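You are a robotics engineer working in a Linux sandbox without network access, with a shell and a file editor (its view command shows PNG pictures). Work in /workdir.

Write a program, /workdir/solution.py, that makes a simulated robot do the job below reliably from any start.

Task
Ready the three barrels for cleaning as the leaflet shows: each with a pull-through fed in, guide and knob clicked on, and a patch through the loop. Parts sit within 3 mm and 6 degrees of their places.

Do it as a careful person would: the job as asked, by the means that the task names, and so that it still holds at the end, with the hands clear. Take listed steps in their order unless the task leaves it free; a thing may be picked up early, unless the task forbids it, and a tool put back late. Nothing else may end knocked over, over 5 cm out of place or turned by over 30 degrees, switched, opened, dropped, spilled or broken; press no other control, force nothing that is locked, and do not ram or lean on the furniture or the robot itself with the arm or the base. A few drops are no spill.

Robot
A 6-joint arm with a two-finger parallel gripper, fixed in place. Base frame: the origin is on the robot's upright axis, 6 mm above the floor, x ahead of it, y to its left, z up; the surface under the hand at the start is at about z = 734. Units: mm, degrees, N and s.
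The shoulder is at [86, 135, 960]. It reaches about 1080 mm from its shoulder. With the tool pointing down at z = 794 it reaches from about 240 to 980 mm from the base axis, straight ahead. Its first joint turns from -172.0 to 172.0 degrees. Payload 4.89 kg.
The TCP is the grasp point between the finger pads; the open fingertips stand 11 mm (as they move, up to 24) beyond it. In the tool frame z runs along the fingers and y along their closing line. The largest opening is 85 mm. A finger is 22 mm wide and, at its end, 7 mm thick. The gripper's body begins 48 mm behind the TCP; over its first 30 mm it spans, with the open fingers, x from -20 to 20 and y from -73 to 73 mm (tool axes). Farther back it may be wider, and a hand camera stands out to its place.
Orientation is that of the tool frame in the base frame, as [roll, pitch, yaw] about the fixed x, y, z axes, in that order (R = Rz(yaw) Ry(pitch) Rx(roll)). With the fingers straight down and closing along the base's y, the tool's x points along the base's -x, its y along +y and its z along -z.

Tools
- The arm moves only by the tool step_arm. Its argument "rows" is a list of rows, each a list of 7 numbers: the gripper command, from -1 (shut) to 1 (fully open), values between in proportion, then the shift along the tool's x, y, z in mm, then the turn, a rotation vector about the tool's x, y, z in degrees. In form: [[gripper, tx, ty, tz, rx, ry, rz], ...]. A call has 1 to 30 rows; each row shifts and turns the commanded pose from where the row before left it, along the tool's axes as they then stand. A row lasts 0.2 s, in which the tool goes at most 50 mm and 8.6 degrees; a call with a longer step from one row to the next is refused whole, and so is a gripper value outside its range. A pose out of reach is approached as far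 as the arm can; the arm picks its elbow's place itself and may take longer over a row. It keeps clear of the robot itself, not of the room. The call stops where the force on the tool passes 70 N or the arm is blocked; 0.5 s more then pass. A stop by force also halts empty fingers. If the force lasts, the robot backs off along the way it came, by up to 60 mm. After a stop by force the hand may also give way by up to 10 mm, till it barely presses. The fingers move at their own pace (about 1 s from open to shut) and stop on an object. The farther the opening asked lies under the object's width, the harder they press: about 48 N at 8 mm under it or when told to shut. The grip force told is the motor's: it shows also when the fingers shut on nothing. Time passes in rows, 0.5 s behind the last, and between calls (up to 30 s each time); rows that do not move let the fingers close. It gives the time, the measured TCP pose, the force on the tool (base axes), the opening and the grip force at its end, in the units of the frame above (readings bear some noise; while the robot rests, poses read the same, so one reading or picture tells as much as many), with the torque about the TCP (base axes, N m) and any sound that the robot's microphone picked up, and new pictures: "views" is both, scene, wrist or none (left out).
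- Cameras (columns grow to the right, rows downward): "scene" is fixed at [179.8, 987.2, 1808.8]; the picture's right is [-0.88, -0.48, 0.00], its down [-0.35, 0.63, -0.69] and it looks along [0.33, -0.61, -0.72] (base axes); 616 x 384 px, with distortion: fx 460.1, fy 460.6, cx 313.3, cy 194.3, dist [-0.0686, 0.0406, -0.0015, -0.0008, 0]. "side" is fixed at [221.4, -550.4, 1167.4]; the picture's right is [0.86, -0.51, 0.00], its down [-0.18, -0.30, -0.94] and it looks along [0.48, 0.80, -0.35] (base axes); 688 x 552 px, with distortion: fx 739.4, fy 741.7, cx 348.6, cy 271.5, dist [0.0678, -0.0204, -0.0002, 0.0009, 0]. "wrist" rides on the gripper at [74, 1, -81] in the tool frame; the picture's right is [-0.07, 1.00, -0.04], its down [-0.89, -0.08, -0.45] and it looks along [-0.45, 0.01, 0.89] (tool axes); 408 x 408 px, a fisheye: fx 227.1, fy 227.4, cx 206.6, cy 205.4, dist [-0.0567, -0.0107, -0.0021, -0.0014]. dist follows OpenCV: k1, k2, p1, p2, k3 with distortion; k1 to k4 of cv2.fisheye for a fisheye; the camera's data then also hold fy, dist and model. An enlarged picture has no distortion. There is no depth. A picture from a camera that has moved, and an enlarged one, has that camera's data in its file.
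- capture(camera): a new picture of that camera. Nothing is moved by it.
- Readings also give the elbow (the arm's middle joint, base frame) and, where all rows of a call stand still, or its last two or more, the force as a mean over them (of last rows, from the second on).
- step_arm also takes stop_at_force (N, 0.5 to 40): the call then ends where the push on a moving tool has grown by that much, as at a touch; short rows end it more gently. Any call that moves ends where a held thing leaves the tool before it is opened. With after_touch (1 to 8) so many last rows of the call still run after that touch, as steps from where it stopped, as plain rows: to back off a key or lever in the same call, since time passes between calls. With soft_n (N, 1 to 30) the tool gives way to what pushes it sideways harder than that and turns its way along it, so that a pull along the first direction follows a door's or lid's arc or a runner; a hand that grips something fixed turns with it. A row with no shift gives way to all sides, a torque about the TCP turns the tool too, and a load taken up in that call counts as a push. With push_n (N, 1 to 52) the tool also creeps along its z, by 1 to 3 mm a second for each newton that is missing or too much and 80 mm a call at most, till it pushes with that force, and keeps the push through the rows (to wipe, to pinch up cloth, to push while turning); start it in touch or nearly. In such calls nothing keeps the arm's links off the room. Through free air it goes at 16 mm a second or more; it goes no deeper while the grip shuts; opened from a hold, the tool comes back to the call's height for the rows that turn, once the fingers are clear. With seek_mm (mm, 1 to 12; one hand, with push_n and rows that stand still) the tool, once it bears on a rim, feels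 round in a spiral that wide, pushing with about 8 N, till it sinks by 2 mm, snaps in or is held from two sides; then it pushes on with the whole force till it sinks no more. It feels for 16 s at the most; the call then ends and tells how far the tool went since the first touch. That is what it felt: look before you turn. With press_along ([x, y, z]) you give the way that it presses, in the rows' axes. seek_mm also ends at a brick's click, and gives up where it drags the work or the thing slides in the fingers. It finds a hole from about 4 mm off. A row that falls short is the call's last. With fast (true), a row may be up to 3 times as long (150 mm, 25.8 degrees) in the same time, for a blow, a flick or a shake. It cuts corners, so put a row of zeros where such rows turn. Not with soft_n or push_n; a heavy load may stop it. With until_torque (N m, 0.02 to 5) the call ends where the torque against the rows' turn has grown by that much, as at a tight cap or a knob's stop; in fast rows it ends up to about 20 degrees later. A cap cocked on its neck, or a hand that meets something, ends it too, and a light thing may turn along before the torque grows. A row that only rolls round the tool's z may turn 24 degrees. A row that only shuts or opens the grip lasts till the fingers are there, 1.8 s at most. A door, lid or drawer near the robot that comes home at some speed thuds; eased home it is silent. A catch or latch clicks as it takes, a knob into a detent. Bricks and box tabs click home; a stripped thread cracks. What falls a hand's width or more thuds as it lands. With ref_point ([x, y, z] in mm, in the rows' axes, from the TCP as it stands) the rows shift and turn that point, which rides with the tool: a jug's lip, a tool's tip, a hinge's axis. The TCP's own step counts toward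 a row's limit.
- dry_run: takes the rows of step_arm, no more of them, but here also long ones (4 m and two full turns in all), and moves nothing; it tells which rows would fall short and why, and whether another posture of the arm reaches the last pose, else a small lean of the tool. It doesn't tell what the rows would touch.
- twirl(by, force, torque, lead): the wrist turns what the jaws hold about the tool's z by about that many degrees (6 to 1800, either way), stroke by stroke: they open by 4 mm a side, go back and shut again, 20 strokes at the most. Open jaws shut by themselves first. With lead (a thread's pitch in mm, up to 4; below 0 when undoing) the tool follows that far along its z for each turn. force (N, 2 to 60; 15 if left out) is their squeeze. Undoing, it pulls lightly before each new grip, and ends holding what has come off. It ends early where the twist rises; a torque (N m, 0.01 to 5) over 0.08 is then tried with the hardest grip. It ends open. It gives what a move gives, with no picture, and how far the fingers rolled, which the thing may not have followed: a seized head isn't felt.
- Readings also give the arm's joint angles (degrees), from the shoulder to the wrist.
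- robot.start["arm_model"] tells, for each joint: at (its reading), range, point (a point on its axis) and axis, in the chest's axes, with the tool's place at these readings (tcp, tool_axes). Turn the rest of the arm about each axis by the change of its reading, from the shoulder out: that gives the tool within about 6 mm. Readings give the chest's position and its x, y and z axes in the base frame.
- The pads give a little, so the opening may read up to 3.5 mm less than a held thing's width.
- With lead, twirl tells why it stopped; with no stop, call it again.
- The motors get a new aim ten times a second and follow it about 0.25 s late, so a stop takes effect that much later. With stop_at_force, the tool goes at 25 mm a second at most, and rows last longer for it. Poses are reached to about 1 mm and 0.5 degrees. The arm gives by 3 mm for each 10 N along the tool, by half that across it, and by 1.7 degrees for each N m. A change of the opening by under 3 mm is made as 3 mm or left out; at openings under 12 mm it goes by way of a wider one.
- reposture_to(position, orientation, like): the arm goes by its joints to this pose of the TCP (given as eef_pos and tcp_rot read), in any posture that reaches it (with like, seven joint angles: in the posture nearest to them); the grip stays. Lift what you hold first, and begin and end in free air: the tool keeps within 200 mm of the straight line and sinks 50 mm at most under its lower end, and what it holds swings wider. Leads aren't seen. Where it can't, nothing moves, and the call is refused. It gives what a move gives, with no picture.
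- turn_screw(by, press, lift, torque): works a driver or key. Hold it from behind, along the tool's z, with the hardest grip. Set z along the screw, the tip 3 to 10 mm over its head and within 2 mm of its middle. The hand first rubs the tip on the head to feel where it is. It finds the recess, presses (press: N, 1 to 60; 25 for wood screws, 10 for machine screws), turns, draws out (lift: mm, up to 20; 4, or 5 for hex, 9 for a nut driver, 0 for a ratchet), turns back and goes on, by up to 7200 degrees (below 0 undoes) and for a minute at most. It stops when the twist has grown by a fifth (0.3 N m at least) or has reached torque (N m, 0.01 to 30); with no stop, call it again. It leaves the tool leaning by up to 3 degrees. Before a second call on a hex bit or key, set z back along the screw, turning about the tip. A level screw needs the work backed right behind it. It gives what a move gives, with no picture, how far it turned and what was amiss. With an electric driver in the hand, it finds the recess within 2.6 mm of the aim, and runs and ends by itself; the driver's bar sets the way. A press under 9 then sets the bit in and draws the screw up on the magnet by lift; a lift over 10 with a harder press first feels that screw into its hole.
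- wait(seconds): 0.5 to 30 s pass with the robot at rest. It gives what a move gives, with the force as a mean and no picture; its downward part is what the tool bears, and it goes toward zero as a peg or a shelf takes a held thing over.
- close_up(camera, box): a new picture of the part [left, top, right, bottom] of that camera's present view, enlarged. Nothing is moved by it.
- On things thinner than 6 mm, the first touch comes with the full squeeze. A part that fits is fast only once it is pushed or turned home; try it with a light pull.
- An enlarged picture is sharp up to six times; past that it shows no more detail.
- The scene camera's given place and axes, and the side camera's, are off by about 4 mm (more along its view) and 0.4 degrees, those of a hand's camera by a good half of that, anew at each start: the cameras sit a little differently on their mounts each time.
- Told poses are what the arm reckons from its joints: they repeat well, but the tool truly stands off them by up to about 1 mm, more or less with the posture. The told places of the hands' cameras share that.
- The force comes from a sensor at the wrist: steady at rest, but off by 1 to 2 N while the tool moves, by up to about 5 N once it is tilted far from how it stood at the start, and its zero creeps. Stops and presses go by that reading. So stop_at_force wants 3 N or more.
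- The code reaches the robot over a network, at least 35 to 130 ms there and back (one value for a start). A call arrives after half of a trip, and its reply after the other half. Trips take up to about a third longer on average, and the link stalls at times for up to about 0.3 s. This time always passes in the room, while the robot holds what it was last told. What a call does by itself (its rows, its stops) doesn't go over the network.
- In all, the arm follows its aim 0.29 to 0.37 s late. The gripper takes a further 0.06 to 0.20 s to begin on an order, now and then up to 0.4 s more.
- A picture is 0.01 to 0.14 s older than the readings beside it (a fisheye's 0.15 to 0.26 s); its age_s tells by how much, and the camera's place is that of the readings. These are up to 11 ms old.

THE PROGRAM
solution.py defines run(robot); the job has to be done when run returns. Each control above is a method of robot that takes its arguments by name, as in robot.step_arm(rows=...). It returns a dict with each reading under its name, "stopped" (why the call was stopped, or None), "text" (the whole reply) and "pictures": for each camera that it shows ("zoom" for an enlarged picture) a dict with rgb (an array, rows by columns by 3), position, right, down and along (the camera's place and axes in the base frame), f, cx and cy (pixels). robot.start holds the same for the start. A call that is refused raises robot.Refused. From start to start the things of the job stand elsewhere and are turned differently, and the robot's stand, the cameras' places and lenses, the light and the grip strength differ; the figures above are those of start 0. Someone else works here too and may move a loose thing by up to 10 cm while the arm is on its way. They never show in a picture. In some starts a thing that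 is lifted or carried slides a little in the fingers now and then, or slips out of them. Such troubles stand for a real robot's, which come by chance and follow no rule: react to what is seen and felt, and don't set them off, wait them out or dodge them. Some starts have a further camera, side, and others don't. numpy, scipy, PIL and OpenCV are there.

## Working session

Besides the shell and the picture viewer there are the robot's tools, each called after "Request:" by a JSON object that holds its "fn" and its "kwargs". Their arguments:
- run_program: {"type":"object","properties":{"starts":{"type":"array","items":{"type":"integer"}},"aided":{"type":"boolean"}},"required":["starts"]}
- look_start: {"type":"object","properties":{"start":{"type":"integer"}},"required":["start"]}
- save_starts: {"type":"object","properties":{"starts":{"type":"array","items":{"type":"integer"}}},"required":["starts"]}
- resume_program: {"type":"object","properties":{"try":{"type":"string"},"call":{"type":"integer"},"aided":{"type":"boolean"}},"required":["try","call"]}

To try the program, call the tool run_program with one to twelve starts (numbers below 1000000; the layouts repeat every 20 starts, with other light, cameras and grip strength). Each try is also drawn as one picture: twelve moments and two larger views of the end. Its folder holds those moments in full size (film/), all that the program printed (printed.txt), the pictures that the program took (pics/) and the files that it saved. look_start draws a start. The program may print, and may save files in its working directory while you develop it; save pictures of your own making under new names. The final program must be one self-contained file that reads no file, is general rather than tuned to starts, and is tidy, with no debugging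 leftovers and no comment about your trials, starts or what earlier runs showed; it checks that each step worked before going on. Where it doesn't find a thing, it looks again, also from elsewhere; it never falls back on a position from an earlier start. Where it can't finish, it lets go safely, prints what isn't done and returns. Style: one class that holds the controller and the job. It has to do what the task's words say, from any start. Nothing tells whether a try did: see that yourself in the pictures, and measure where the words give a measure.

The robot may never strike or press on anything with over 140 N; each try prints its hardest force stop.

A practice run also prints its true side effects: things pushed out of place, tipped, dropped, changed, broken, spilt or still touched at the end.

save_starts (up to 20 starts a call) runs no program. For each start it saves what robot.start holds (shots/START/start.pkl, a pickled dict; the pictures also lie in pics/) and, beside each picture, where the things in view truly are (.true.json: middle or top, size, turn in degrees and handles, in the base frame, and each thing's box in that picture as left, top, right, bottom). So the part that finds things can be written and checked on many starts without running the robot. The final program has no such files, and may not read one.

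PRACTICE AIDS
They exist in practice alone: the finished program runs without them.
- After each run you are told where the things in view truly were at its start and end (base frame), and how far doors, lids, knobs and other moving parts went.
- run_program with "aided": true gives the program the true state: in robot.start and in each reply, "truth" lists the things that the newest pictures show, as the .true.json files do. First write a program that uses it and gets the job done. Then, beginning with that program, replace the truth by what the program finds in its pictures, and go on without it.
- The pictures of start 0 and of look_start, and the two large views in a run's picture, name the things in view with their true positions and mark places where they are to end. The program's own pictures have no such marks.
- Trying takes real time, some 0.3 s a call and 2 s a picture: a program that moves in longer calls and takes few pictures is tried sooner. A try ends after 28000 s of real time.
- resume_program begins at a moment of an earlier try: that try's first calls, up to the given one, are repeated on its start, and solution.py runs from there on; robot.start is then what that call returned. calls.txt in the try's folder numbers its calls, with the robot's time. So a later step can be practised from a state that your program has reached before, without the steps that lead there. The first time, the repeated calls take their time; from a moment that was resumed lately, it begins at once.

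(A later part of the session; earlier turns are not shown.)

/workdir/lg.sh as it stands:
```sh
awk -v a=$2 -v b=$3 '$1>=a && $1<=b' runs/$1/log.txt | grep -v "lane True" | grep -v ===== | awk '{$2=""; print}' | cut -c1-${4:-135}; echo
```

```bash
cd /workdir && sed -n 701,1007p src/e_job.py; cat dev.py stress.py
```

```text
    # ------------------------------------------------------------ the leaflet's steps

    def seat_barrel(self, lane):
        self.check_lane(lane, POCKET_X, self.aim(self.goal('barrel', lane))[:3, :3])
        if not self.lower(self.goal('barrel', lane), 18):
            raise Mishap('the barrel does not go into its pocket')

    def click_guide(self, lane):
        for force, beyond in ((6, 1.5), (12, 3), (20, 4)):
            self.check_lane(lane, 80, self.aim(self.goal('guide', lane))[:3, :3])
            goal = self.goal('guide', lane)
            tool, inward = self.line_up(goal, 15), -goal[:3, 0]
            self.move(shifted(tool, inward * beyond), step=1.5, rest=2, touch=force)
            if self.snapped or self.move(shifted(tool, -inward * 18), step=2, touch=4):
                return self.move(tool, step=1.5)
        raise Mishap('the guide does not click on')

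    def first_stroke(self, lane):
        """Where a pull-through is when it has gone in so far that the fingers come to the guide."""
        return self.bore(lane, FUNNEL_X - PARTS[ROD].grips[0]) @ pose(X * 15)

    def start_rod(self, lane):
        self.check_lane(lane, 90, self.aim(self.first_stroke(lane))[:3, :3])
        tool = self.line_up(self.first_stroke(lane), (PARTS[ROD].grips[0] - TIP_X) * self.scale - 11)
        if self.held.slid:
            raise Mishap('the pull-through has slid in the fingers')
        start = self.tool
        if self.move(tool, step=5, touch=3.5) and norm((self.tool - tool)[:3, 3]) > 25:
            self.move(start, step=10)
            raise Mishap('the pull-through does not go into the bore')
        self.follow_stand(lane, 75)

    def feed_rod(self, lane):
        """Push the pull-through home by the end of its loop, so that it finds its own way through the bore.

        It sags while it stands far out, so the fingers rise at first. Where it binds, they back off to free it.
        """
        def pusher(along):
            sag = 0.22 * max(along / self.scale - 115, 0)
            behind = pose((END_X * self.scale + 11 + along, 0, fingertip(0) - 7 - sag), turn(Z * 180) @ DOWN)
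            return about_axis(self.goal(ROD, lane), behind)

        along = self.error_of(ROD, lane)[0, 3] + 8
        if along < 20:
            return self.centre_loop(lane, 0)
        self.check_lane(lane, CUP_X - 20, pusher(0)[:3, :3], 0)
        self.travel(pusher(along))
        self.descend(pusher(along))
        for _ in range(9):
            before = self.stand.pose
            bound = self.move(pusher(max(along - 30, 0)), step=4, rest=1, touch=3.5)
            if not self.follow_stand(lane, CUP_X - 40):
                break
            along = (inv(self.tool) @ pusher(0))[0, 3]
            self.placed[ROD, lane].pose = self.goal(ROD, lane) @ pose(X * along)
            if along < 4:
                break
            if bound or norm((self.stand.pose - before)[:3, 3]) > 3:
                self.move(self.tool @ pose(-X * 4))
        self.move(self.tool @ pose(-X * 4), self.tool @ pose((-4, 0, -30)), step=10)
        if along >= 4:
            raise Mishap('the pull-through sticks in the bore')
        self.centre_loop(lane, 0)

    def lose_rod(self, lane):
        """Have a pull-through that is not where it should be pushed in anew, from as far out as it can be."""
        self.placed[ROD, lane].pose = self.first_stroke(lane)
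        raise Mishap('the loop is not over the cup')

    def centre_loop(self, lane, offset):
        """Take the pull-through by its crimp, and shift and roll it till its loop lies open over the cup.

        As far as the guide covers the crimp, the fingers take the loop instead.
        """
        crimp = pose((LOOP_X * self.scale - 11, 0, 18), DOWN)
        nearest = (FUNNEL_X - PARTS[ROD].place[0, 3] - LOOP_X) * self.scale + 22.8
        self.check_lane(lane, CUP_X - 10, about_axis(self.goal(ROD, lane), crimp)[:3, :3], ROD_OPENING)
        goal = self.goal(ROD, lane)
        towards_robot = 38 * np.sign((goal[:3, 3] - SHOULDER) @ goal[:3, 1])
        for attempt in range(8):
            if not (self.see_loop(lane, (-3, 1, 5)) or self.see_loop(lane, range(-27, 20, 4))):
                self.lose_rod(lane)
            error = self.error_of(ROD, lane)
            roll = (roll_of(error) + 90) % 180 - 90
            if abs(error[0, 3] - offset) < 0.85 + 0.15 * attempt and abs(roll) < 35:
                return
            upright = inv(goal) @ about_axis(goal, crimp)
            covered = max(nearest - error[0, 3], 0)
            leans = (towards_robot, 0) if roll * towards_robot > 0 else (0, towards_robot)
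            leans = leans if abs(roll) >= 35 and covered < 3 else (0, 0)
            here, there = (rolled(goal @ pose(X * (x + covered)), lean) @ upright for x, lean in zip((error[0, 3], offset), leans))
            self.opening = opening = ROD_OPENING + min(covered, 14)
            if attempt == 0:
                self.descend(goal @ pose(X * (error[0, 3] + covered)) @ upright)
            self.settle(here)
            self.set_fingers(0)
            self.settle(there)
            self.set_fingers(opening)
            self.placed[ROD, lane].pose = goal @ pose(X * offset)
            self.move(goal @ pose(X * offset) @ upright, rest=2)
        raise Mishap('the loop does not stay over the cup')

    def hang_knob(self, lane):
        """Push the knob over the tip, weaving so that the tip meets the middle of the hole on the way.

        The pull-through gives way to the push, so the knob is then canted to draw it out again.
        """
        self.check_lane(lane, MUZZLE_X, self.aim(self.goal('knob', lane))[:3, :3])
        if not self.see_tip(lane):
            self.lose_rod(lane)
        along, aside, _ = self.error_of(ROD, lane)[:3, 3]
        goal = self.goal('knob', lane) @ pose(Y * aside)
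        grip = inv(goal) @ self.line_up(goal, -19)
        self.move(*(goal @ pose(X * along + point) @ grip for point in WEAVE), step=1, touch=4)
        for cant, height in ((7.5, -0.3), (9, 0.3), (10, 0)):
            self.move(goal @ pose((10 * self.scale, 0, height)) @ grip, step=1.5, rest=2, touch=4)
            canted = swung(shifted(grip, Z * 0.7), -Y * cant, X * 9) if not self.snapped else grip
            self.move(*(goal @ pose(X * x) @ canted for x in (9 * self.scale, -2)), step=1.5, rest=3)
            if self.see_neck(lane) > FINGER_ROOM - 2 and self.tip_depth(lane, self.carried(self.tool)) > KNOB_DEPTH - 4:
                return
            if cant == 9:
                self.move(goal @ pose(X * -19) @ grip, step=3, rest=2)
                if self.see_tip(lane):
                    raise Mishap('the tip does not go into the knob')

    def tip_depth(self, lane, knob):
        return (inv(self.placed[ROD, lane].pose) @ knob.pose)[0, 3] / self.scale + KNOB_HALF - TIP_X

    def see_knob(self, lane):
        """Measure a hanging knob, and give how deep the tip sits in it."""
        knob = changed(self.placed['knob', lane], pose=self.placed[ROD, lane].pose @ pose(X * (TIP_X - 4) * self.scale))
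        drooping = changed(knob, pose=knob.pose @ pose((-4, 0, -3), turn(Y * -14)))
        knob = best_fit([knob, drooping], [self.look(points_of(knob), 12)], (2, 0.5, 0.5), (0, 4, 2))
        if knob.match < FAIR_MATCH:
            self.give_up_place('knob', lane)
        self.placed['knob', lane] = knob
        return self.tip_depth(lane, knob)

    def click_knob(self, lane):
        """Pinch the knob home: one fingertip bears on the rod behind its tip, the other is behind the knob."""
        side = np.sign((SHOULDER - self.stand.pose[:3, 3]) @ self.stand.pose[:3, 1])
        axes = turn(Y * -5) @ turn(Z * 90 * side) @ DOWN
        for force in (3, 3, 4.5, 4.5, 6, None):
            over = about_axis(self.goal('knob', lane), pose(Z * 24, axes))
            self.check_lane(lane, MUZZLE_X - 10, over[:3, :3], 55)
            neck, depth = self.see_neck(lane), self.see_knob(lane)
            if self.snapped or (force is None and depth > KNOB_DEPTH - 0.7):
                return self.centre_loop(lane, 0)
            if neck < FINGER_ROOM:
                self.centre_loop(lane, -2)
            elif force:
                gap = min((neck - 7) / 2, 1.5)
                opening = (NECK_X - TIP_X - depth + 2 * KNOB_HALF) * self.scale + gap + 2
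                edge = pose((NECK_X * self.scale + gap, 0, 1.5), axes) @ pose((0, -side * opening / 2, -fingertip(opening)))
                tool = about_axis(self.placed[ROD, lane].pose, edge)
                self.set_fingers(opening)
                self.descend(tool @ pose(-Z * 3))
                if not self.press(force, 9):
                    raise Mishap('the finger does not find the pull-through')
                self.set_fingers(2 * KNOB_HALF * self.scale + 1.5)
                self.move(self.tool @ pose(-Z * 1.5))
                self.set_fingers(self.width + 4)
                self.move(self.tool @ pose(-Z * 30), step=8)
        raise Mishap('the knob does not click on')

    def insert_patch(self, lane):
        self.check_lane(lane, CUP_X - 20, self.aim(self.goal('patch', lane))[:3, :3])
        if not self.lower(self.goal('patch', lane), 36, 2 * NUDGES[:, ::-1]):
            raise Mishap('the patch does not go through the loop into the cup')

    def reopen(self, kind, lane):
        """Count a step as not done, along with those that follow it in its lane."""
        kinds = list(PARTS)
        self.done -= {(later, lane) for later in kinds[kinds.index(kind):]}

    def give_up_place(self, kind, lane):
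        self.loose.append(changed(self.placed.pop((kind, lane)), sight=Z, rank=-1, bad_spots=()))
        raise Mishap(f'the {kind} is not at its place')

    def confirm(self, kind, lane):
        """See from two sides that a part sits at its place."""
        part = self.inspect(changed(self.placed[kind, lane], pose=self.goal(kind, lane), sight=Z), FAIR_MATCH)
        if part:
            self.placed[kind, lane] = part
        error = self.error_of(kind, lane)
        askew = norm(turn_vector(error[:3, :3])) if kind == 'barrel' else angle(error[:3, 0], X)
        if not part or norm(error[:3, 3]) > 3 or askew > 6:
            if part and self.snapped and norm(error[:3, 3]) < 12:
                raise Mishap(f'the {kind} is on, but off its place')
            self.give_up_place(kind, lane)

    def review(self):
        """Look over the stand, and reopen each step whose part no longer shows at its place."""
        inward = heading_of(SHOULDER - self.stand.pose[:3, 3])
        self.check_lane(0, POCKET_X, turn(Z * inward) @ DOWN, 85)
        views = []
        for point in (self.on_stand(x, 0, 40) for x in (115, 0, -110)):
            self.face(point, inward, 24, 230)
            views.append(self.look(point, 85))
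        for kind, lane in sorted(self.done):
            part = self.placed[kind, lane]
            seen = fitted(part, showing(views, part), (1.5, 1, 0.5), PARTS[kind].doubt[1])
            DEV.rev.append((seen.match, norm((seen.pose - part.pose)[:3, 3])))
            if seen.match < GOOD_MATCH or norm((seen.pose - part.pose)[:3, 3]) > 2.5:
                self.reopen(kind, lane)
        self.shaken = False

    # ------------------------------------------------------------ the whole

    def get_bearings(self):
        self.stand, self.loose, told = None, [], self.mount
        views = self.find_stand()
        self.calibrate()
        views = [changed(view, camera=view.camera @ inv(told) @ self.mount) for view in views]
        self.take_stock(PARTS, views)
        self.first_views, self.laid_out = views, list(self.loose)

    def clear_feed_line(self, lane):
        """Move any patch that stands in a pull-through's way to where the barrels have lain."""
        for patch in [part for part in self.loose if part.kind == 'patch']:
            x, y, z = apply(inv(frame_of(self.stand)), patch.pose[:3, 3])
            if 160 < x < 440 and abs(y - lane) < (38 if x < 215 else 26) and z > 20:
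                self.loose = [part for part in self.loose if part is not patch]
                if patch := self.inspect(patch):
                    self.lay_open(patch)

    def install(self, kind, lane):
        """Fetch a part, put it in its lane and finish it there."""
        put, finish = {'barrel': (self.seat_barrel, None), 'guide': (self.click_guide, None),
                       ROD: (self.start_rod, self.feed_rod), 'knob': (self.hang_knob, self.click_knob),
                       'patch': (self.insert_patch, None)}[kind]
        self.step = kind, lane
        if self.step not in self.placed:
            if kind == ROD:
                self.clear_feed_line(lane)
            if kind == 'patch' or (kind == 'knob' and self.error_of(ROD, lane)[0, 3] > 2):
                self.feed_rod(lane)
            self.fetch(kind, self.first_stroke(lane) if kind == ROD else self.goal(kind, lane))
            self.clicked.discard(self.step)
            put(lane)
            self.placed[kind, lane] = self.release()
        if finish:
            finish(lane)
        if kind != ROD:
            self.confirm(kind, lane)
        self.done.add((kind, lane))

    def free_hand(self):
        """Put a held part aside, or note that it has fallen; let go of anything else."""
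        self.move(rest=3)
        if self.held and self.gripping:
            self.set_down(self.open_place(self.held) if self.astray(self.held) else self.held.pose)
        elif self.held:
            fallen = self.carried(self.tool)
            fallen.pose[2, 3] = self.held.pose[2, 3]
            self.loose.append(changed(fallen, sight=Z, rank=-1, bad_spots=()))
            self.shaken |= clearance([self.stand], points_of(fallen) * (1, 1, 0) + Z * self.table).min() < 20
            self.held = None
        elif self.gripping:
            self.set_fingers(min(self.width + 12, 85))

    def attempt(self, action, *arguments):
        """Do something, starting with a free hand. Tells whether it got done."""
        try:
            if self.held or self.gripping:
                self.free_hand()
            action(*arguments)
            return True
        except (Mishap, self.robot.Refused) as mishap:
            self.report(mishap)
            return False

    def report(self, mishap):
        print(f'Mishap: {mishap}.')

    def withdraw(self):
        self.travel(within_reach(shifted(self.lifted(self.tool), Z * 100), self.tool[:3, 3]), 85)

    def next_step(self):
        """The first open step in the leaflet's order. A lane that keeps failing lets the others go first, then drops out."""
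        steps = [step for step in product(PARTS, self.lanes()) if step not in self.done]
        hopeless = {lane for kind, lane in steps if self.tries[kind, lane] >= MOST_TRIES}
        return min((step for step in steps if step[1] not in hopeless), default=None,
                   key=lambda step: (list(PARTS).index(step[0]), self.tries[step] // 5))

    def assemble(self):
        while step := self.next_step():
            self.tries[step] += 1
            if not self.attempt(self.install, *step):
                self.attempt(self.free_hand)
            if self.shaken or self.tries[step] % 4 == 0 or not self.next_step():
                self.attempt(self.review)

    def run(self):
        if any(self.attempt(self.get_bearings) for _ in range(3)):
            self.assemble()
        if not any(self.attempt(self.withdraw) for _ in range(3)):
            print('Not done: the hand is not clear.')
        for kind in PARTS:
            missing = sum((kind, lane) not in self.done for lane in LANES)
            if missing:
                print(f'Not done: {kind} in {missing} of the {len(LANES)} lanes.')


def run(robot):
    Job(robot).run()


# ================================================================ development harness
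import pickle, time, traceback, os
np.set_printoptions(precision=1, suppress=True, linewidth=200)
NAMES={'stand':'cleaning stand','barrel':'pistol barrel','pull-through':'pull-through','guide':'bore guide','knob':'pull knob','patch':'rolled patch'}
LOG=open('log.txt','w'); MOV=open('moves.txt','w'); DEV=Record(calls=0,pics=0,truth=None,n=0,clock=0,fits=[],cands=[],rev=[],drop=None)
def log(*a):
    print('%3d %4.0f'%(DEV.calls,DEV.clock),*a,file=LOG,flush=True)
class Spy:
    def __init__(s,r): s.r=r; s.start=r.start; s.Refused=r.Refused
    def __getattr__(s,n):
        def f(**k):
            o=getattr(s.r,n)(**k); DEV.calls+=1; DEV.clock=o.get('clock',DEV.clock); DEV.last=o
            if o.get('truth'): DEV.truth=o['truth']
            if n=='close_up': DEV.pics+=1
            if 'joint angles' in o:
                T=pose(o['eef_pos'],Rotation.from_euler('xyz',o['tcp_rot'],degrees=True).as_matrix()); a=arm_state(T); j=o['joint angles']
                if abs(a.roll-j[-1])>3 or abs(a.swivel-j[0])>3: log('   IK?',j,a)
            if 'eef_pos' in o: print(DEV.calls,o['eef_pos'],o['tcp_rot'],'F',o.get('mean force',o['force']),'M',o['moment'],'w',o['grip_width'],o['grip_force'],len(k.get('rows',[])),k.get('stop_at_force',''),file=MOV,flush=True)
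            if o.get('stopped'): log('   STOP',o['stopped'][:60],'of',len(k.get('rows',[])),o['force'])
            for l in o['text'].split('\n'):
                if 'heard' in l or 'short' in l: log('   ',l[:150],o['force'])
            return o
        return f
_view_of=view_of
def view_of(picture,camera,blockers):
    v=_view_of(picture,camera,blockers); v.rgb=picture['rgb']; return v
_fit=fit
def fit(sightings,spread):
    q,m=_fit(sightings,spread); DEV.fits.append((m,sightings(q))); return q,m
def sheet(name,pairs):
    ims=[]
    for part,v in pairs:
        im=v.rgb.copy(); p,t=visible_edges(part,v)
        for u in np.rint(project(v,apply(frame_of(part),p))).astype(int): im[u[1],u[0]]=(255,0,255)
        ims.append(cv2.resize(im,(408,408)))
    DEV.n+=1; f='d%03d_%s'%(DEV.n,name)
    if ims: cv2.imwrite(f+'.png',np.hstack(ims)[...,::-1])
    lite=lambda t:(t.kind,t.pose,t.scale)
    pickle.dump([(lite(p),dict(rgb=cv2.imencode('.png',v.rgb)[1],f=v.f,cx=v.centre[0],cy=v.centre[1]),v.camera,[lite(b)+(2*b.shape.solids[b.kind=='hand'].frame[1,3]-7.5,) for b in v.blockers if b.name is not p.name]) for p,v in pairs],open(f+'.pkl','wb'))
    return f
def err(p):
    T=[t for t in DEV.truth or [] if t['name']==NAMES[p.kind]]
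    if not T: return ''
    c=apply(frame_of(p),{'barrel':(0,0,-5),'pull-through':(18,0,0),'stand':(0,0,24.5)}.get(p.kind,(0,0,0)))
    return 'err %s'%min((c-t['centre'] for t in T),key=norm)
def short(P): return '%s %s'%(P[:3,3],turn_vector(P[:3,:3]))
class Dev(Job):
    def find_stand(s):
        r=super().find_stand(); log('stand',short(s.stand.pose),'%.3f %.2f'%(s.stand.scale,s.stand.match)); return r
    def calibrate(s):
        DEV.fits=[]; m=s.mount
        try: super().calibrate()
        finally: log('calib',short(s.stand.pose),'%.3f'%s.scale,'%.2f %.2f'%(DEV.fits[0][0],max(f[0] for f in DEV.fits[1:])),short(inv(m)@s.mount),err(s.stand),sheet('cal',DEV.fits[0][1]+max(DEV.fits[1:],key=lambda f:f[0])[1]))
    def take_stock(s,kinds,*a,**k):
        super().take_stock(kinds,*a,**k)
        for kind in kinds: log('stock',kind,*['%s %.2f'%(p.pose[:3,3],p.match) for p in s.loose if p.kind==kind])
    def inspect(s,part,*a,**k):
        DEV.fits=[]; r=super().inspect(part,*a,**k); m,pr=max(DEV.fits,key=lambda f:f[0]); p=r or (pr[0][0] if pr else part)
        log('glance' if k.get('afar') else 'inspect',part.kind,p.pose[:3,3],'%.2f/%d'%(r.match if r else -m,len(DEV.fits)),'by',short(inv(part.pose)@p.pose),err(p),sheet('ins',pr)); return r
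    def follow_stand(s,lane,x):
        DEV.fits=[]; P=s.stand.pose; r=super().follow_stand(lane,x)
        log(' lane',r,*['%.2f'%f[0] for f in DEV.fits],short(inv(P)@s.stand.pose),*(['barrel',(inv(s.goal('barrel',lane))@s.placed['barrel',lane].pose)[:2,3]] if ('barrel',lane) in s.placed else []),sheet('lane',sum((f[1] for f in DEV.fits[-2:]),[]))); return r
    def see_rod(s,lane,low,*a):
        DEV.fits=[]; r=super().see_rod(lane,low,*a); m,pr=max(DEV.fits,key=lambda f:f[0]); E=s.error_of(ROD,lane)
        log(' tip' if low<0 else ' loop',r,'%.2f'%m,E[:3,3],'roll %.0f'%roll_of(E),err(s.placed[ROD,lane]),'knob %s'%(inv(s.goal('knob',lane))@s.carried(s.tool).pose)[:3,3] if s.held else '',sheet('rod',pr)); return r
    def see_neck(s,lane):
        r=super().see_neck(lane); v,p,b=DEV.neck; im=v.rgb.copy(); cv2.drawMarker(im,tuple(np.rint(project(v,p)).astype(int).tolist()),(255,0,255),0,9); DEV.n+=1; f='d%03d_neck'%DEV.n; cv2.imwrite(f+'.png',im[...,::-1])
        log(' neck %.1f'%r,err(s.placed[ROD,lane]),'knob %s'%(inv(s.goal('knob',lane))@s.carried(s.tool).pose)[:3,3] if s.held else '',(b[::20]*10).round().astype(int),f); return r
    def see_knob(s,lane):
        r=super().see_knob(lane); log(' knob depth %.1f'%r,'%.2f'%s.placed['knob',lane].match,short(s.error_of('knob',lane))); return r
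    def review(s):
        DEV.rev=[]; n=len(s.done); super().review(); log('REVIEW',n,'->',len(s.done),*['%d/%.1f'%(100*a,b) for a,b in DEV.rev])
    def lay_open(s,part): log(' lay_open'); return super().lay_open(part)
    def report(s,m): log('MISHAP',m); print(DEV.calls,m)
    def confirm(s,kind,lane):
        super().confirm(kind,lane); log('AT',kind,lane,short(s.error_of(kind,lane)))
    def see_held(s,in_hand,*a):
        DEV.fits=[]; R=super().see_held(in_hand,*a); r=R.in_hand; wide=a[0][0]>1
        log(' wide' if wide else ' held','%.2f'%R.match,'SLID' if R.moved and a[0][1]>1 else '','w',s.width,(r-in_hand)[:3,3],turn_vector(r[:3,:3]@in_hand[:3,:3].T),err(s.carried(s.tool)),'' if wide else sheet('held',DEV.fits[0][1])); return R
    def plan_grasp(s,part,goal,**k):
        t=time.process_time(); g=super().plan_grasp(part,goal,**k)
        if g is None: log(' no grasp for roll %.0f -> %.0f  %.1fs'%(roll_of(part.pose),roll_of(goal),time.process_time()-t)); return g
        r=part.pose@g.on_part; log(' grasp','skew %.1f'%g.skew if g.skew else '',(inv(r)@part.pose)[:3,3],'tilt %.0f j6 %.0f room %.1f open %.0f back %.1f roll %.0f -> %.0f  %.1fs'%(tilt_of(r),arm_state(r).roll,s.room(r,g.opening),g.opening,g.back,roll_of(part.pose),roll_of(goal),time.process_time()-t)); return g
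    def install(s,kind,lane):
        log('=====',kind,lane)
        lite=lambda t:(t.kind,t.pose,t.scale)
        pickle.dump(dict(mount=s.mount,white=s.white,opening=s.opening,lens=s.lens,stand=lite(s.stand),loose=[lite(p) for p in s.loose],placed={k:lite(p) for k,p in s.placed.items()},done=s.done,laid_out=[lite(p) for p in s.laid_out]),open('state%d.pkl'%DEV.calls,'wb'))
        return super().install(kind,lane)
def resumed(robot,path):
    S=pickle.load(open('/workdir/runs/'+path,'rb')); r=Spy(robot); r.start=dict(r.start); r.start['pictures']={'wrist':S['lens']}
    if 'eef_pos' not in r.start: r.start.update({k:v for k,v in r.wait(seconds=0.5).items() if k!='pictures'})
    s=Dev(r); s.mount,s.white,s.opening=S['mount'],S['white'],S['opening']
    s.stand=thing(*S['stand']); s.loose=[changed(thing(*p),match=.8) for p in S['loose']]; s.placed={k:thing(*p) for k,p in S['placed'].items()}
    s.done=S.get('done',set(s.placed)); import glob; d=os.path.dirname('/workdir/runs/'+path)
    s.laid_out=[thing(*p) for p in S.get('laid_out') or pickle.load(open(min(glob.glob(d+'/state*'),key=lambda f:int(f.split('state')[1][:-4])),'rb'))['loose']]
    for p in s.loose: p.rank=-s.astray(p)
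    return s
def truth(s,*kinds):
    s.robot.capture(camera='scene')
    return [np.array([*t['centre'],t['turn'] if 'turn' in t else 0]) for k in kinds for t in DEV.truth if t['name']==NAMES[k]]
def main(robot):
    s=Dev(Spy(robot)); s.run(); final(s)
def final(s):
    c=s.stand.pose[:3,3]
    s.move(pose(c+(-170,0,350),turn(Y*-52)@turn(Z*180)@DOWN),rest=3)
    cv2.imwrite('leaflet.png',s.look(c+(170,0,110),215).rgb[::-1,::-1,::-1])
def run(robot):
    t=time.time()
    try: main(robot)
    except Exception as e: log(traceback.format_exc()); print('EXC',repr(e))
    print('calls',DEV.calls,'pics',DEV.pics,'real %.0f cpu %.0f'%(time.time()-t,time.process_time()))
class Clumsy(Dev):
    """Practice only: lets go of a lifted part now and then."""
    def pick(s,*a,**k):
        super().pick(*a,**k); s.fresh=True
    def travel(s,goal,opening=None):
        if s.held and getattr(s,'fresh',0):
            s.fresh=False
            if RNG.random()<{"barrel":.6,"patch":.5,"guide":.25}.get(s.held.kind,.12) and s.drops[s.held.kind]<2:
                s.drops[s.held.kind]+=1
                up=s.lifted(s.tool)
                if RNG.random()<0.5: s.move(shifted(s.tool,(up-s.tool)[:3,3]*RNG.random()))
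                else:
                    P=path(up,s.lifted(goal),40); s.move(up,P[RNG.integers(len(P))])
                o=s.opening; s.set_fingers(s.width+14); s.set_fingers(o)
                raise Mishap('INJECTED '+s.held.kind)
        super().travel(goal,opening)
    def report(s,m): log('MISHAP',m)
def main(robot):
    global RNG
    RNG=np.random.default_rng(int(robot.start['pictures']['wrist']['rgb'].sum()))
    s=Clumsy(Spy(robot)); s.drops=Counter(); s.run(); final(s)
```

```bash
cd /workdir && grep -nE "MISHAP|STOP|=====" runs/057_start86/log.txt | cut -c1-150 | awk -F: '{ $1=""; print}' | sed -n 1,90p
```

```text
  29   44 ===== barrel 52.9
  47   84 MISHAP INJECTED barrel
  57   97 ===== barrel 52.9
 101  200 MISHAP INJECTED barrel
 111  213 ===== barrel 52.9
 204  383 ===== barrel 0
 243  433 ===== barrel -52.9
 280  480 ===== guide 52.9
 295  507    STOP stopped in row 10  the held thing left the tool; the command of 11 [-0.3, 1.5, -1.3]
 295  507 MISHAP stopped in row 10  the held thing left the tool; the commanded pose is now the measured one
 305  521 ===== guide 52.9
 372  694 MISHAP INJECTED guide
 382  707 ===== guide 52.9
 422  811    STOP stopped in row 9  the force on the tool changed by as much a of 9 [-0.2, 0.0, -0.3]
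 454  867 ===== guide 0
 486  925 ===== guide -52.9
 517  979 ===== pull-through 52.9
 647 1318 MISHAP no pull-through is to be seen
 648 1349 ===== pull-through 0
 785 1713 MISHAP no pull-through is to be seen
 786 1745 ===== pull-through -52.9
 835 1873    STOP stopped in row 10  the force on the tool changed by as much  of 12 [0.6, -1.2, 0.0]
 836 1874 MISHAP the fingers met something on their way
 837 1876 ===== pull-through -52.9
 984 2258 MISHAP no pull-through is to be seen
 985 2289 ===== pull-through 52.9
 1130 2655 MISHAP no pull-through is to be seen
 1131 2686 ===== pull-through 0
 1277 3056 MISHAP no pull-through is to be seen
 1278 3088 ===== pull-through -52.9
 1422 3440 MISHAP no pull-through is to be seen
 1423 3472 ===== pull-through 52.9
 1568 3840 MISHAP no pull-through is to be seen
 1569 3871 ===== pull-through 0
 1714 4231 MISHAP no pull-through is to be seen
 1715 4262 ===== pull-through -52.9
 1860 4620 MISHAP no pull-through is to be seen
```

```bash
cd /workdir && bash lg.sh 057_start86 0 205 150 | grep -v "held\|wide" | head -70; ls runs/057_start86 | grep -v "^d[0-9]" | head -60; ls runs/057_start86/film
```

```text
20  stand [839.5 208.1 728.8] [ -0. -0. -92.] 1.035 0.76
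29  calib [840.5 209.3 731.1] [ -0. -0. -92.1] 1.035 0.84 0.94 [ 1.3 -0.2 -1.7] [-0.3 -0.1 0.2] err [-0.5 1.3 -0.5] d001_cal
29  stock barrel [794.8 527.8 757.7] 0.87 [739.8 524.7 757.7] 0.83 [849.6 530.8 757.2] 0.88
29  stock guide [620.5 508.1 750.5] 0.78 [614.6 557.3 749.5] 0.79 [626.8 458.8 749.3] 0.77
29  stock pull-through [683.8 229.6 753.9] 0.81 [652.2 227.7 754.1] 0.80 [715.5 231.5 754. ] 0.80
29  stock knob [892.2 -16.1 749.2] 0.76 [948.5 -4.3 748.4] 0.74 [834.9 -27.9 750.1] 0.69
29  stock patch [ 711.2 -110.9 766.3] 0.86 [695.1 -40. 765.9] 0.86 [ 723.4 -159.3 767.3] 0.81
35  inspect barrel [738.8 524.9 759.2] 0.88/2 by [-0.2 -0.9 1.5] [-0.3 -0.1 -0.1] err [-0.1 0.8 -2. ] d002_ins
35  grasp [-25.9 0. 18.2] tilt 0 j6 -66 room 10.0 open 26 back 0.0 roll 0 -> 0 0.0s
46  heard: thud [0.1, 0.8, -0.7]
47  MISHAP INJECTED barrel
57  REVIEW 0 -> 0
63  inspect barrel [780.7 489.9 764.5] -0.35/82 by [-30.2 7.8 5.5] [ 0.9 45.4 -173. ] err [-10.8 -37. 4. ] d005_ins
83  stock barrel [794.8 527.8 757.7] 0.87 [849.6 530.8 757.2] 0.88 [736.4 462. 744.3] 0.84
89  inspect barrel [736. 461.9 745.5] 0.81/2 by [0.2 1. 0.7] [-1. 0.1 -0.4] err [-0.3 0.5 -2. ] d006_ins
89  no grasp for roll 73 -> 0 0.3s
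89  lay_open
89  no grasp for roll 73 -> 1 0.4s
89  grasp [-25.9 0. 18.2] tilt 1 j6 -50 room 10.0 open 26 back 0.0 roll 73 -> 45 0.0s
100  heard: thud, thud, thud [0.0, 0.4, 1.0]
101  MISHAP INJECTED barrel
111  REVIEW 0 -> 0
117  inspect barrel [771.9 342.5 773.7] -0.29/82 by [29.4 26.7 8.4] [140.4 2.1 -1.7] err [ 66. -43. 37.5] d009_ins
137  stock barrel [794.8 527.8 757.7] 0.87 [849.6 530.8 757.2] 0.88 [709.7 385.5 738.5] 0.85
143  inspect barrel [709.4 385.8 738.7] 0.78/2 by [-0.3 -0.2 -0.4] [ 0.9 -0. 0.5] err [ 0.2 -0.2 -2.2] d010_ins
143  no grasp for roll -92 -> 0 0.0s
143  lay_open
143  no grasp for roll -92 -> 1 0.0s
143  no grasp for roll -92 -> 45 0.0s
143  grasp [-25.9 0. 18.2] tilt 12 j6 -72 room 4.5 open 26 back 0.0 roll -92 -> -45 0.1s
173  inspect barrel [791.3 229. 777.7] 0.84/2 by [-0. 0.8 -0.8] [-6. 0.1 -0.3] err [ 0.3 0.9 -1.6] d016_ins
173  grasp [-25.9 0. 18.2] tilt 27 j6 -86 room 8.6 open 26 back 0.0 roll -51 -> 0 0.0s
204  inspect barrel [897.5 225.3 777.5] 0.82/2 by [-0.7 0.6 0.2] [-0.3 0.1 -0.6] err [-0.6 0.2 -1.7] d022_ins
204  AT barrel 52.9 [-0.7 0.6 0.2] [-0.3 0.1 -0.6]

calls.txt
film
film.png
leaflet.png
log.txt
moves.txt
pics
printed.txt
solution.py
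state111.pkl
state1131.pkl
state1278.pkl
state1423.pkl
state1569.pkl
state1715.pkl
state204.pkl
state243.pkl
state280.pkl
state29.pkl
state305.pkl
state382.pkl
state454.pkl
state486.pkl
state517.pkl
state57.pkl
state648.pkl
state786.pkl
state837.pkl
state985.pkl
00_0s.png
01_69s.png
02_188s.png
03_345s.png
04_667s.png
05_1033s.png
06_1498s.png
07_1868s.png
08_2645s.png
09_3284s.png
10_4314s.png
11_4668s.png
```

```bash
cd /workdir && cat mont.py; python mont.py 3 616 runs/057_start86/film/0[2-7]*.png; bash lg.sh 057_start86 517 660 150 | grep -v "held\|wide" | head -30;  bash lg.sh 057_start86 786 840 150 | grep -v "held\|wide" | head -30
```

```text
import sys,glob,numpy as np,cv2,os
from PIL import Image
def mont(files,out,cols=4,size=408):
    t=[]
    for f in files:
        im=np.array(Image.open(f).convert('RGB')); h,w=im.shape[:2]; k=size/max(h,w)
        im=cv2.resize(im,(round(w*k),round(h*k)),interpolation=cv2.INTER_AREA if k<1 else cv2.INTER_CUBIC); 
        cv2.putText(im,os.path.basename(f)[:-4],(3,14),0,0.5,(255,255,0),1); t.append(im)
    H=max(i.shape[0] for i in t)
    t=[np.pad(i,((0,H-i.shape[0]),(0,size-i.shape[1]),(0,0))) for i in t]
    while len(t)%cols: t.append(np.zeros_like(t[0]))
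    Image.fromarray(np.vstack([np.hstack(t[i:i+cols]) for i in range(0,len(t),cols)])).save(out)
if __name__=='__main__':
    mont(sys.argv[3:],'/workdir/v/m.png',int(sys.argv[1]),int(sys.argv[2]))
517  inspect guide [782.8 122.7 778.6] 0.91/2 by [-1. -0.2 0.5] [0. 0.3 0.1] err [-0.2 -0.3 -1.4] d064_ins
517  AT guide -52.9 [-1. -0.2 0.5] [0. 0.3 0.1]
526  inspect pull-through [661.4 195.1 785.6] -0.07/70 by [33.1 -2.9 32.2] [10.8 -4.5 -1. ] err [322.4 0.5 793.1] d065_ins
546  stock pull-through [683.8 229.6 753.9] 0.81 [715.5 231.5 754. ] 0.80 [936. 277.7 751.9] 0.75
563  inspect pull-through [950.3 277.9 730.5] -0.64/140 by [ -2.5 -25.3 -3.8] [16.6 -0. -3.5] err [609.1 120.4 736.5] d066_ins
583  stock pull-through [683.8 229.6 753.9] 0.81 [715.5 231.5 754. ] 0.80 [642.1 698.1 737.8] 0.66
591  inspect pull-through [690.9 228.5 787.2] -0.09/70 by [ 1.5 -3.5 33.8] [ -8.7 -2.9 -178.1] err [349.9 71. 795.1] d067_ins
611  stock pull-through [715.5 231.5 754. ] 0.80 [642.1 698.1 737.8] 0.66 [816.6 699.7 738.6] 0.69
627  glance pull-through [788.3 709.5 733.7] -0.53/140 by [-26.8 10.7 9.4] [ -4.7 -119.3 130.2] err [429.7 532.1 739.6] d068_ins
647  stock pull-through [715.5 231.5 754. ] 0.80 [642.1 698.1 737.8] 0.66 [875.4 463.9 733.9] 0.75
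647  MISHAP no pull-through is to be seen

802  glance pull-through [601.1 695.7 741. ] -0.56/140 by [-40.7 -6. 2.5] [ -1.8 14.7 -174.6] err [292.5 484.2 747.1] d073_ins
822  stock pull-through [837.7 715.2 733.3] 0.72 [867.1 688.4 779. ] 0.75 [927.3 275.5 765.7] 0.75
830  inspect pull-through [948.9 300.7 730.1] 0.68/70 by [ 21.1 -43.8 -2.5] [10.4 -0.1 -3.4] err [607.7 143.3 736.1] d074_ins
830  grasp [-36.2 0. 18.1] tilt 8 j6 -86 room 5.4 open 15 back 0.0 roll 64 -> -0 0.0s
835  STOP stopped in row 10: the force on the tool changed by as much of 12 [0.6, -1.2, 0.0]
836  MISHAP the fingers met something on their way
```

View /workdir/v/m.png

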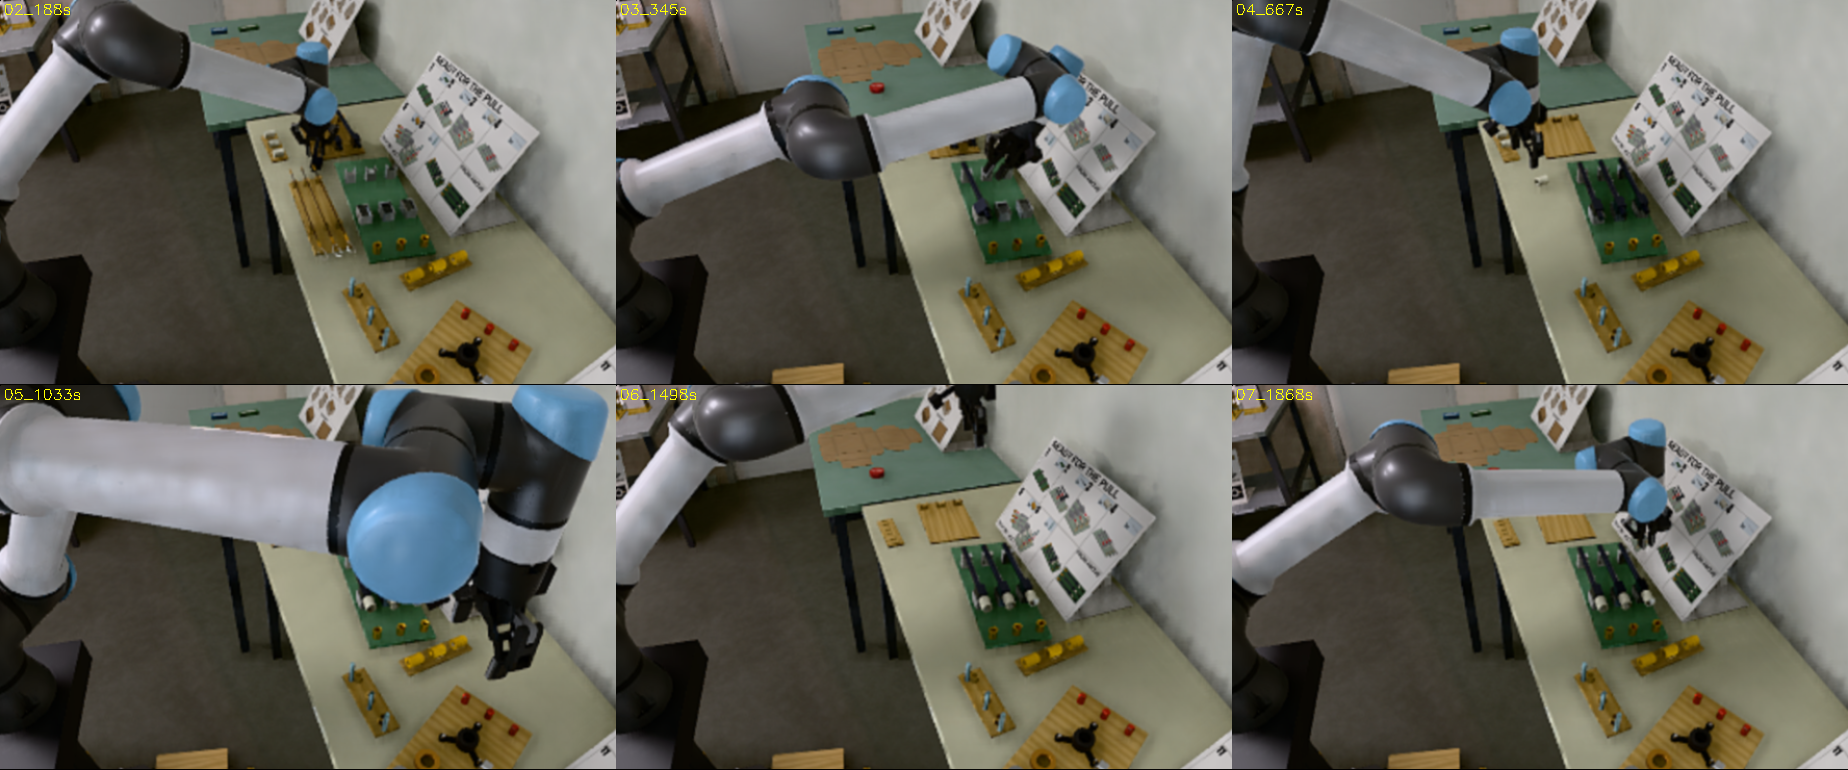

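```bash
cd /workdir && ls runs/057_start86/pics | sed -n 30,70p | tr '\n' ' '; sed -n 95,112p runs/057_start86/calls.txt | cut -c1-140; awk '$1>=90 && $1<=104' runs/057_start86/moves.txt | cut -c1-150
```

```text
029_zoom.png 032_zoom.json 032_zoom.png 034_zoom.json 034_zoom.png 035_zoom.json 035_zoom.png 038_zoom.json 038_zoom.png 039_zoom.json 039_zoom.png 041_zoom.json 041_zoom.png 042_zoom.json 042_zoom.png 045_zoom.json 045_zoom.png 046_zoom.json 046_zoom.png 051_zoom.json 051_zoom.png 052_zoom.json 052_zoom.png 063_zoom.json 063_zoom.png 065_zoom.json 065_zoom.png 067_zoom.json 067_zoom.png 070_zoom.json 070_zoom.png 072_zoom.json 072_zoom.png 073_zoom.json 073_zoom.png 076_zoom.json 076_zoom.png 077_zoom.json 077_zoom.png 080_zoom.json 080_zoom.png 95 191.4 s step_arm
96 191.6 s close_up
97 191.9 s close_up
98 194.1 s step_arm
99 196.0 s step_arm
100 197.8 s step_arm
101 199.7 s step_arm
102 201.1 s step_arm
103 202.5 s step_arm
104 206.3 s step_arm
105 206.5 s close_up
106 208.8 s step_arm
107 209.0 s close_up
108 210.9 s step_arm
109 211.1 s close_up
110 213.1 s step_arm
111 213.2 s close_up
112 215.5 s step_arm
90 [726.9, 437.6, 834.6] [-178.7, -0.4, -106.4] F [0.28, 0.15, -0.34] M [0.01, 0.0, 0.01] w 26.4 0.0 7 
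93 [727.7, 437.3, 763.1] [-178.7, 0.0, -106.9] F [-0.1, 0.0, -0.4] M [-0.01, -0.04, 0.02] w 26.0 0.0 10 8
94 [727.8, 437.3, 764.1] [-178.7, 0.0, -106.4] F [0.3, 0.6, -0.7] M [-0.09, 0.04, 0.0] w 26.0 0.1 2 
95 [728.9, 437.2, 764.3] [-178.8, 0.0, -106.4] F [-0.13, 0.46, -0.18] M [-0.08, 0.11, 0.01] w 14.3 31.9 3 
98 [728.4, 452.7, 789.1] [-178.8, 0.0, -106.4] F [0.4, 0.5, -3.7] M [-0.07, 0.05, -0.01] w 14.3 31.5 5 
99 [770.8, 346.1, 849.0] [170.4, -1.1, -101.4] F [0.0, 0.8, -2.6] M [-0.13, 0.02, 0.03] w 14.3 31.8 5 
100 [770.8, 346.1, 849.0] [170.5, -1.2, -101.4] F [0.1, 0.68, 0.14] M [-0.08, -0.02, 0.01] w 27.9 0.0 3 
101 [770.8, 346.1, 849.0] [170.5, -1.2, -101.4] F [0.08, 0.6, 0.75] M [-0.12, 0.04, 0.02] w 0.0 24.4 3 
102 [770.8, 346.1, 849.0] [170.5, -1.2, -101.4] F [0.12, 0.6, 0.74] M [-0.13, -0.01, 0.01] w 0.0 24.4 3 
103 [770.9, 346.1, 849.0] [170.5, -1.2, -101.4] F [0.15, 0.58, 0.72] M [-0.08, -0.01, 0.0] w 0.0 24.8 3 
104 [882.0, 173.3, 862.1] [179.9, -0.1, -165.1] F [0.36, 0.46, -0.31] M [-0.07, 0.05, 0.0] w 85.1 0.2 15 
```

```bash
cd /workdir && ls runs/057_start86/pics/*.png | wc -l; ls runs/057_start86/pics/*.png | xargs -n1 basename | tr '\n' ' ' | cut -c1-1500; grep -c close_up runs/057_start86/calls.txt; awk '/close_up/{n++; if ($1>=104 && $1<=146) printf "%s:%d ", $1, n}' runs/057_start86/calls.txt
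```

```text
1029
000_scene.png 000_side.png 000_wrist.png 002_zoom.png 005_zoom.png 007_zoom.png 009_zoom.png 012_zoom.png 014_zoom.png 017_zoom.png 019_zoom.png 021_zoom.png 024_zoom.png 027_zoom.png 029_zoom.png 032_zoom.png 034_zoom.png 035_zoom.png 038_zoom.png 039_zoom.png 041_zoom.png 042_zoom.png 045_zoom.png 046_zoom.png 051_zoom.png 052_zoom.png 063_zoom.png 065_zoom.png 067_zoom.png 070_zoom.png 072_zoom.png 073_zoom.png 076_zoom.png 077_zoom.png 080_zoom.png 082_zoom.png 084_zoom.png 087_zoom.png 089_zoom.png 091_zoom.png 094_zoom.png 096_zoom.png 098_zoom.png 1000_zoom.png 1002_zoom.png 1004_zoom.png 1006_zoom.png 1008_zoom.png 1010_zoom.png 1011_zoom.png 1012_zoom.png 1014_zoom.png 1015_zoom.png 1016_zoom.png 1018_zoom.png 1019_zoom.png 101_zoom.png 1020_zoom.png 1022_zoom.png 1023_zoom.png 1024_zoom.png 1027_zoom.png 1029_zoom.png 1031_zoom.png 1033_zoom.png 1035_zoom.png 1037_zoom.png 1039_zoom.png 1041_zoom.png 1043_zoom.png 1045_zoom.png 1048_zoom.png 1049_zoom.png 104_zoom.png 1050_zoom.png 1052_zoom.png 1053_zoom.png 1054_zoom.png 1056_zoom.png 1057_zoom.png 1058_zoom.png 105_zoom.png 1060_zoom.png 1061_zoom.png 1062_zoom.png 1064_zoom.png 1066_zoom.png 1068_zoom.png 1070_zoom.png 1072_zoom.png 1074_zoom.png 1076_zoom.png 1078_zoom.png 107_zoom.png 1080_zoom.png 1082_zoom.png 1085_zoom.png 1086_zoom.png 1087_zoom.png 1089_zoom.png 108_zoom.png 1090_zoom.png 1091_zoom.png 1093_zoom.png 1094_zoom.png 1095_zoom.png 1097_zoom.png 1098_zoom.png 1099_zoom.png 1101_zoom.png 1103_z
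1026
105:50 107:51 109:52 111:53 113:54 114:55 116:56 117:57 119:58 121:59 123:60 125:61 127:62 129:63 131:64 133:65 135:66 137:67 139:68 140:69 142:70 143:71 145:72 146:73 
```

```bash
cd /workdir && F=$(ls runs/057_start86/pics/*zoom.png | sort -t/ -k4 -n | sed -n '54,57p;59,61p;68,69p'); python mont.py 5 330 $F
```

```text
(no output)
```

View /workdir/v/m.png

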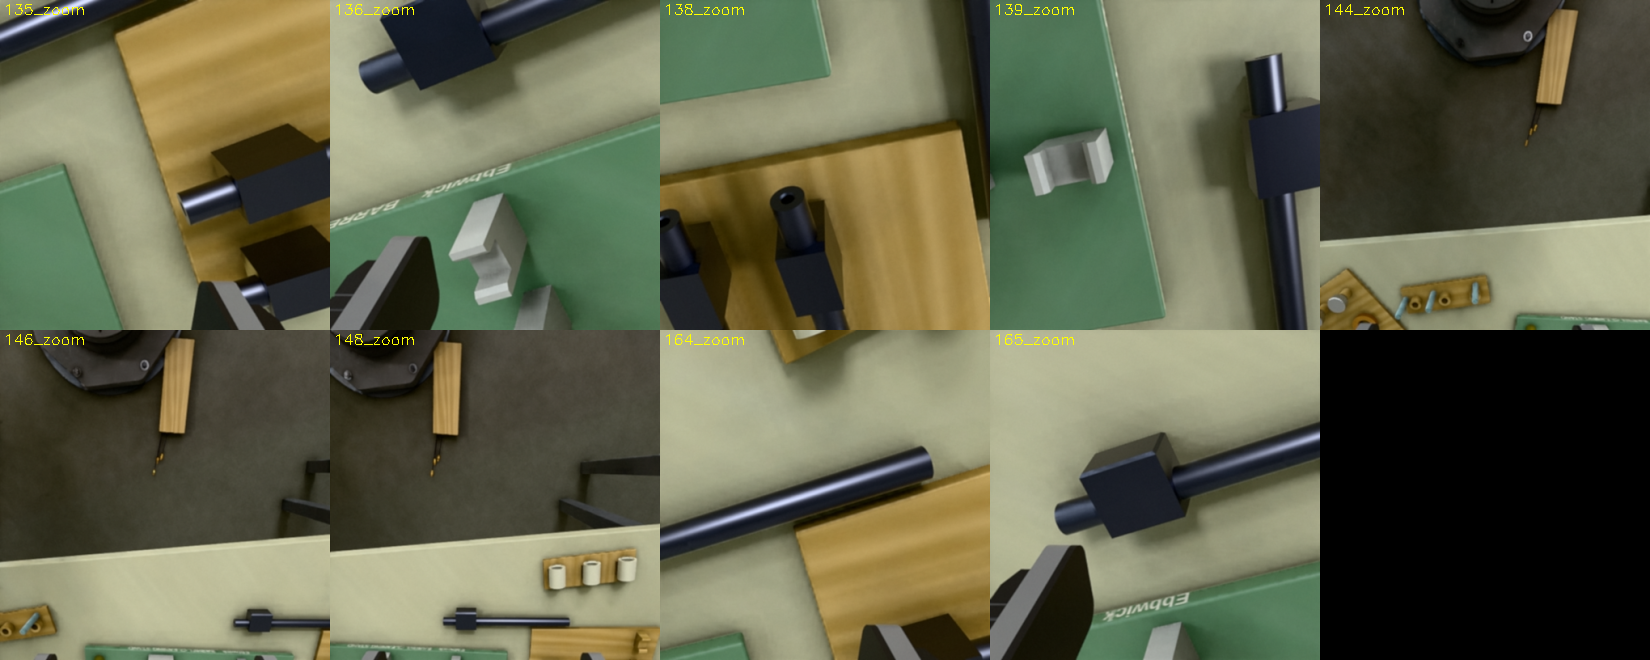

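```bash
cd /workdir && bash lg.sh 057_start92 340 470 160 | grep -v "wide" | head -50; awk '$1>=384 && $1<=396' runs/057_start92/moves.txt | cut -c1-150
```

```text
342  stock guide [687. 28.3 764.6] 0.83 [739.2 23. 763.9] 0.80 [703.8 149.1 768. ] 0.77
346  inspect guide [703.9 148.7 768.2] 0.84/2 by [-0.3 -0.3 0.2] [0. 0.1 0.4] err [-0.1 -0.3 -0.8] d040_ins
346  grasp [-0.9 0. 18.8] tilt 20 j6 108 room 1.3 open 33 back 0.0 roll 0 -> -0 0.3s
352  held 0.62 w 20.8 [-0.2 0. 0.6] [ 0.1 0.1 -0.3] err [-0.1 -0.2 -0.7] d041_held
357  MISHAP INJECTED guide
367  REVIEW 3 -> 3 82/0.5 76/0.3 80/0.3
371  inspect guide [714. 169.6 770.7] -0.33/25 by [-4. 3.6 1.5] [ 2.3 -0. 176.8] err [-13. 13.6 -1.3] d043_ins
391  stock guide [687. 28.3 764.6] 0.83 [739.2 23. 763.9] 0.80 [1038. 253.4 752.3] 0.82
392  STOP stopped in row 14: the force on the tool passed its limit at of 15 [-3.7, -1.9, 3.2]
392  MISHAP stopped in row 14: the force on the tool passed its limit at 92 N (the readings are from after the stop); the commanded pose is now the measured one
397  inspect guide [686.5 28.3 765.2] 0.83/2 by [-0. 0.5 0.6] [0. 0.3 0.2] err [ 0.5 0.3 -0.8] d044_ins
397  grasp [-0.9 -0. 19.1] tilt 0 j6 86 room 10.0 open 33 back 0.0 roll 0 -> -0 0.0s
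403  held 0.74 w 20.8 [-0.1 0.1 0.2] [ 0. 0.1 -0.2] err [-0.5 0.3 -0.8] d045_held
410  held 0.83 w 20.8 [ 0. -0. -0.2] [ 0. -0. 0.1] err [ 0.4 0.2 -0.6] d047_held
411  STOP stopped in row 7: the force on the tool changed by as much a of 8 [0.0, -0.2, 1.2]
411  MISHAP the guide met something on the way down
416  STOP stopped in row 7: the force on the tool changed by as much a of 8 [-0.2, -0.3, 0.6]
428  REVIEW 3 -> 3 82/0.8 78/0.2 80/0.5
432  inspect guide [686.2 29.3 765.1] 0.85/2 by [0. 0.9 0.3] [-0. -0. -0.3] err [ 0.2 0.3 -0.9] d049_ins
432  grasp [-0.9 -0. 19.1] tilt 0 j6 86 room 10.0 open 33 back 0.0 roll 0 -> -0 0.0s
439  held 0.73 w 20.8 [-0.1 0. 0.4] [ 0. 0.2 -0.1] err [ 0.3 0.1 -0.8] d050_held
446  held 0.81 w 20.8 [-0. -0.1 -0.1] [ 0. -0. 0.] err [-0.3 0.8 -1.1] d052_held
447  STOP stopped in row 8: the force on the tool changed by as much a of 8 [0.1, -0.4, 1.3]
447  MISHAP the guide met something on the way down
452  STOP stopped in row 7: the force on the tool changed by as much a of 9 [0.0, -0.4, 0.4]
460  inspect guide [686.7 29.5 765.3] 0.84/2 by [ 0.3 -0.1 -0. ] [0. 0.1 0.3] err [ 0.7 -0.5 -0.7] d053_ins
460  grasp [ 0.9 -0. 19.1] tilt 0 j6 -94 room 10.0 open 33 back 0.0 roll 0 -> 0 0.0s
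466  held 0.77 w 20.8 [0.1 0. 0.4] [ 0. 0.1 -0.4] err [-0.4 -0.3 -0.7] d054_held

384 [801.5, 391.7, 1075.6] [177.2, 5.1, 179.8] F [-0.37, -0.72, -0.09] M [-0.01, -0.03, 0.01] w 84.8 0.0 7 
386 [833.5, 212.2, 1078.5] [180.0, 0.3, -180.0] F [-0.21, -0.25, 0.25] M [-0.06, -0.01, 0.01] w 84.8 0.1 7 
388 [832.7, 18.1, 1078.5] [-179.9, -0.1, -179.9] F [0.13, -0.22, 0.16] M [-0.06, 0.04, 0.01] w 84.8 0.0 7 
390 [832.3, -177.7, 1078.7] [-179.9, -0.1, -179.9] F [-0.12, -0.53, 0.03] M [-0.01, -0.01, 0.01] w 84.8 0.1 7 
392 [951.9, 218.0, 909.5] [176.8, 9.8, 174.4] F [-3.7, -1.9, 3.2] M [0.29, -0.14, 0.14] w 84.8 0.1 15 
393 [950.3, 217.3, 909.9] [177.1, 9.7, 174.3] F [-2.41, -2.01, 1.86] M [0.24, -0.04, 0.13] w 85.1 0.0 3 
394 [688.6, -29.2, 873.5] [179.9, 0.1, -95.9] F [0.15, -0.07, 0.1] M [-0.02, 0.07, 0.02] w 84.8 0.1 15 
396 [686.0, 84.5, 873.8] [179.8, 0.3, 83.9] F [0.21, -0.34, -0.09] M [0.07, -0.01, 0.01] w 84.8 0.2 25 
```

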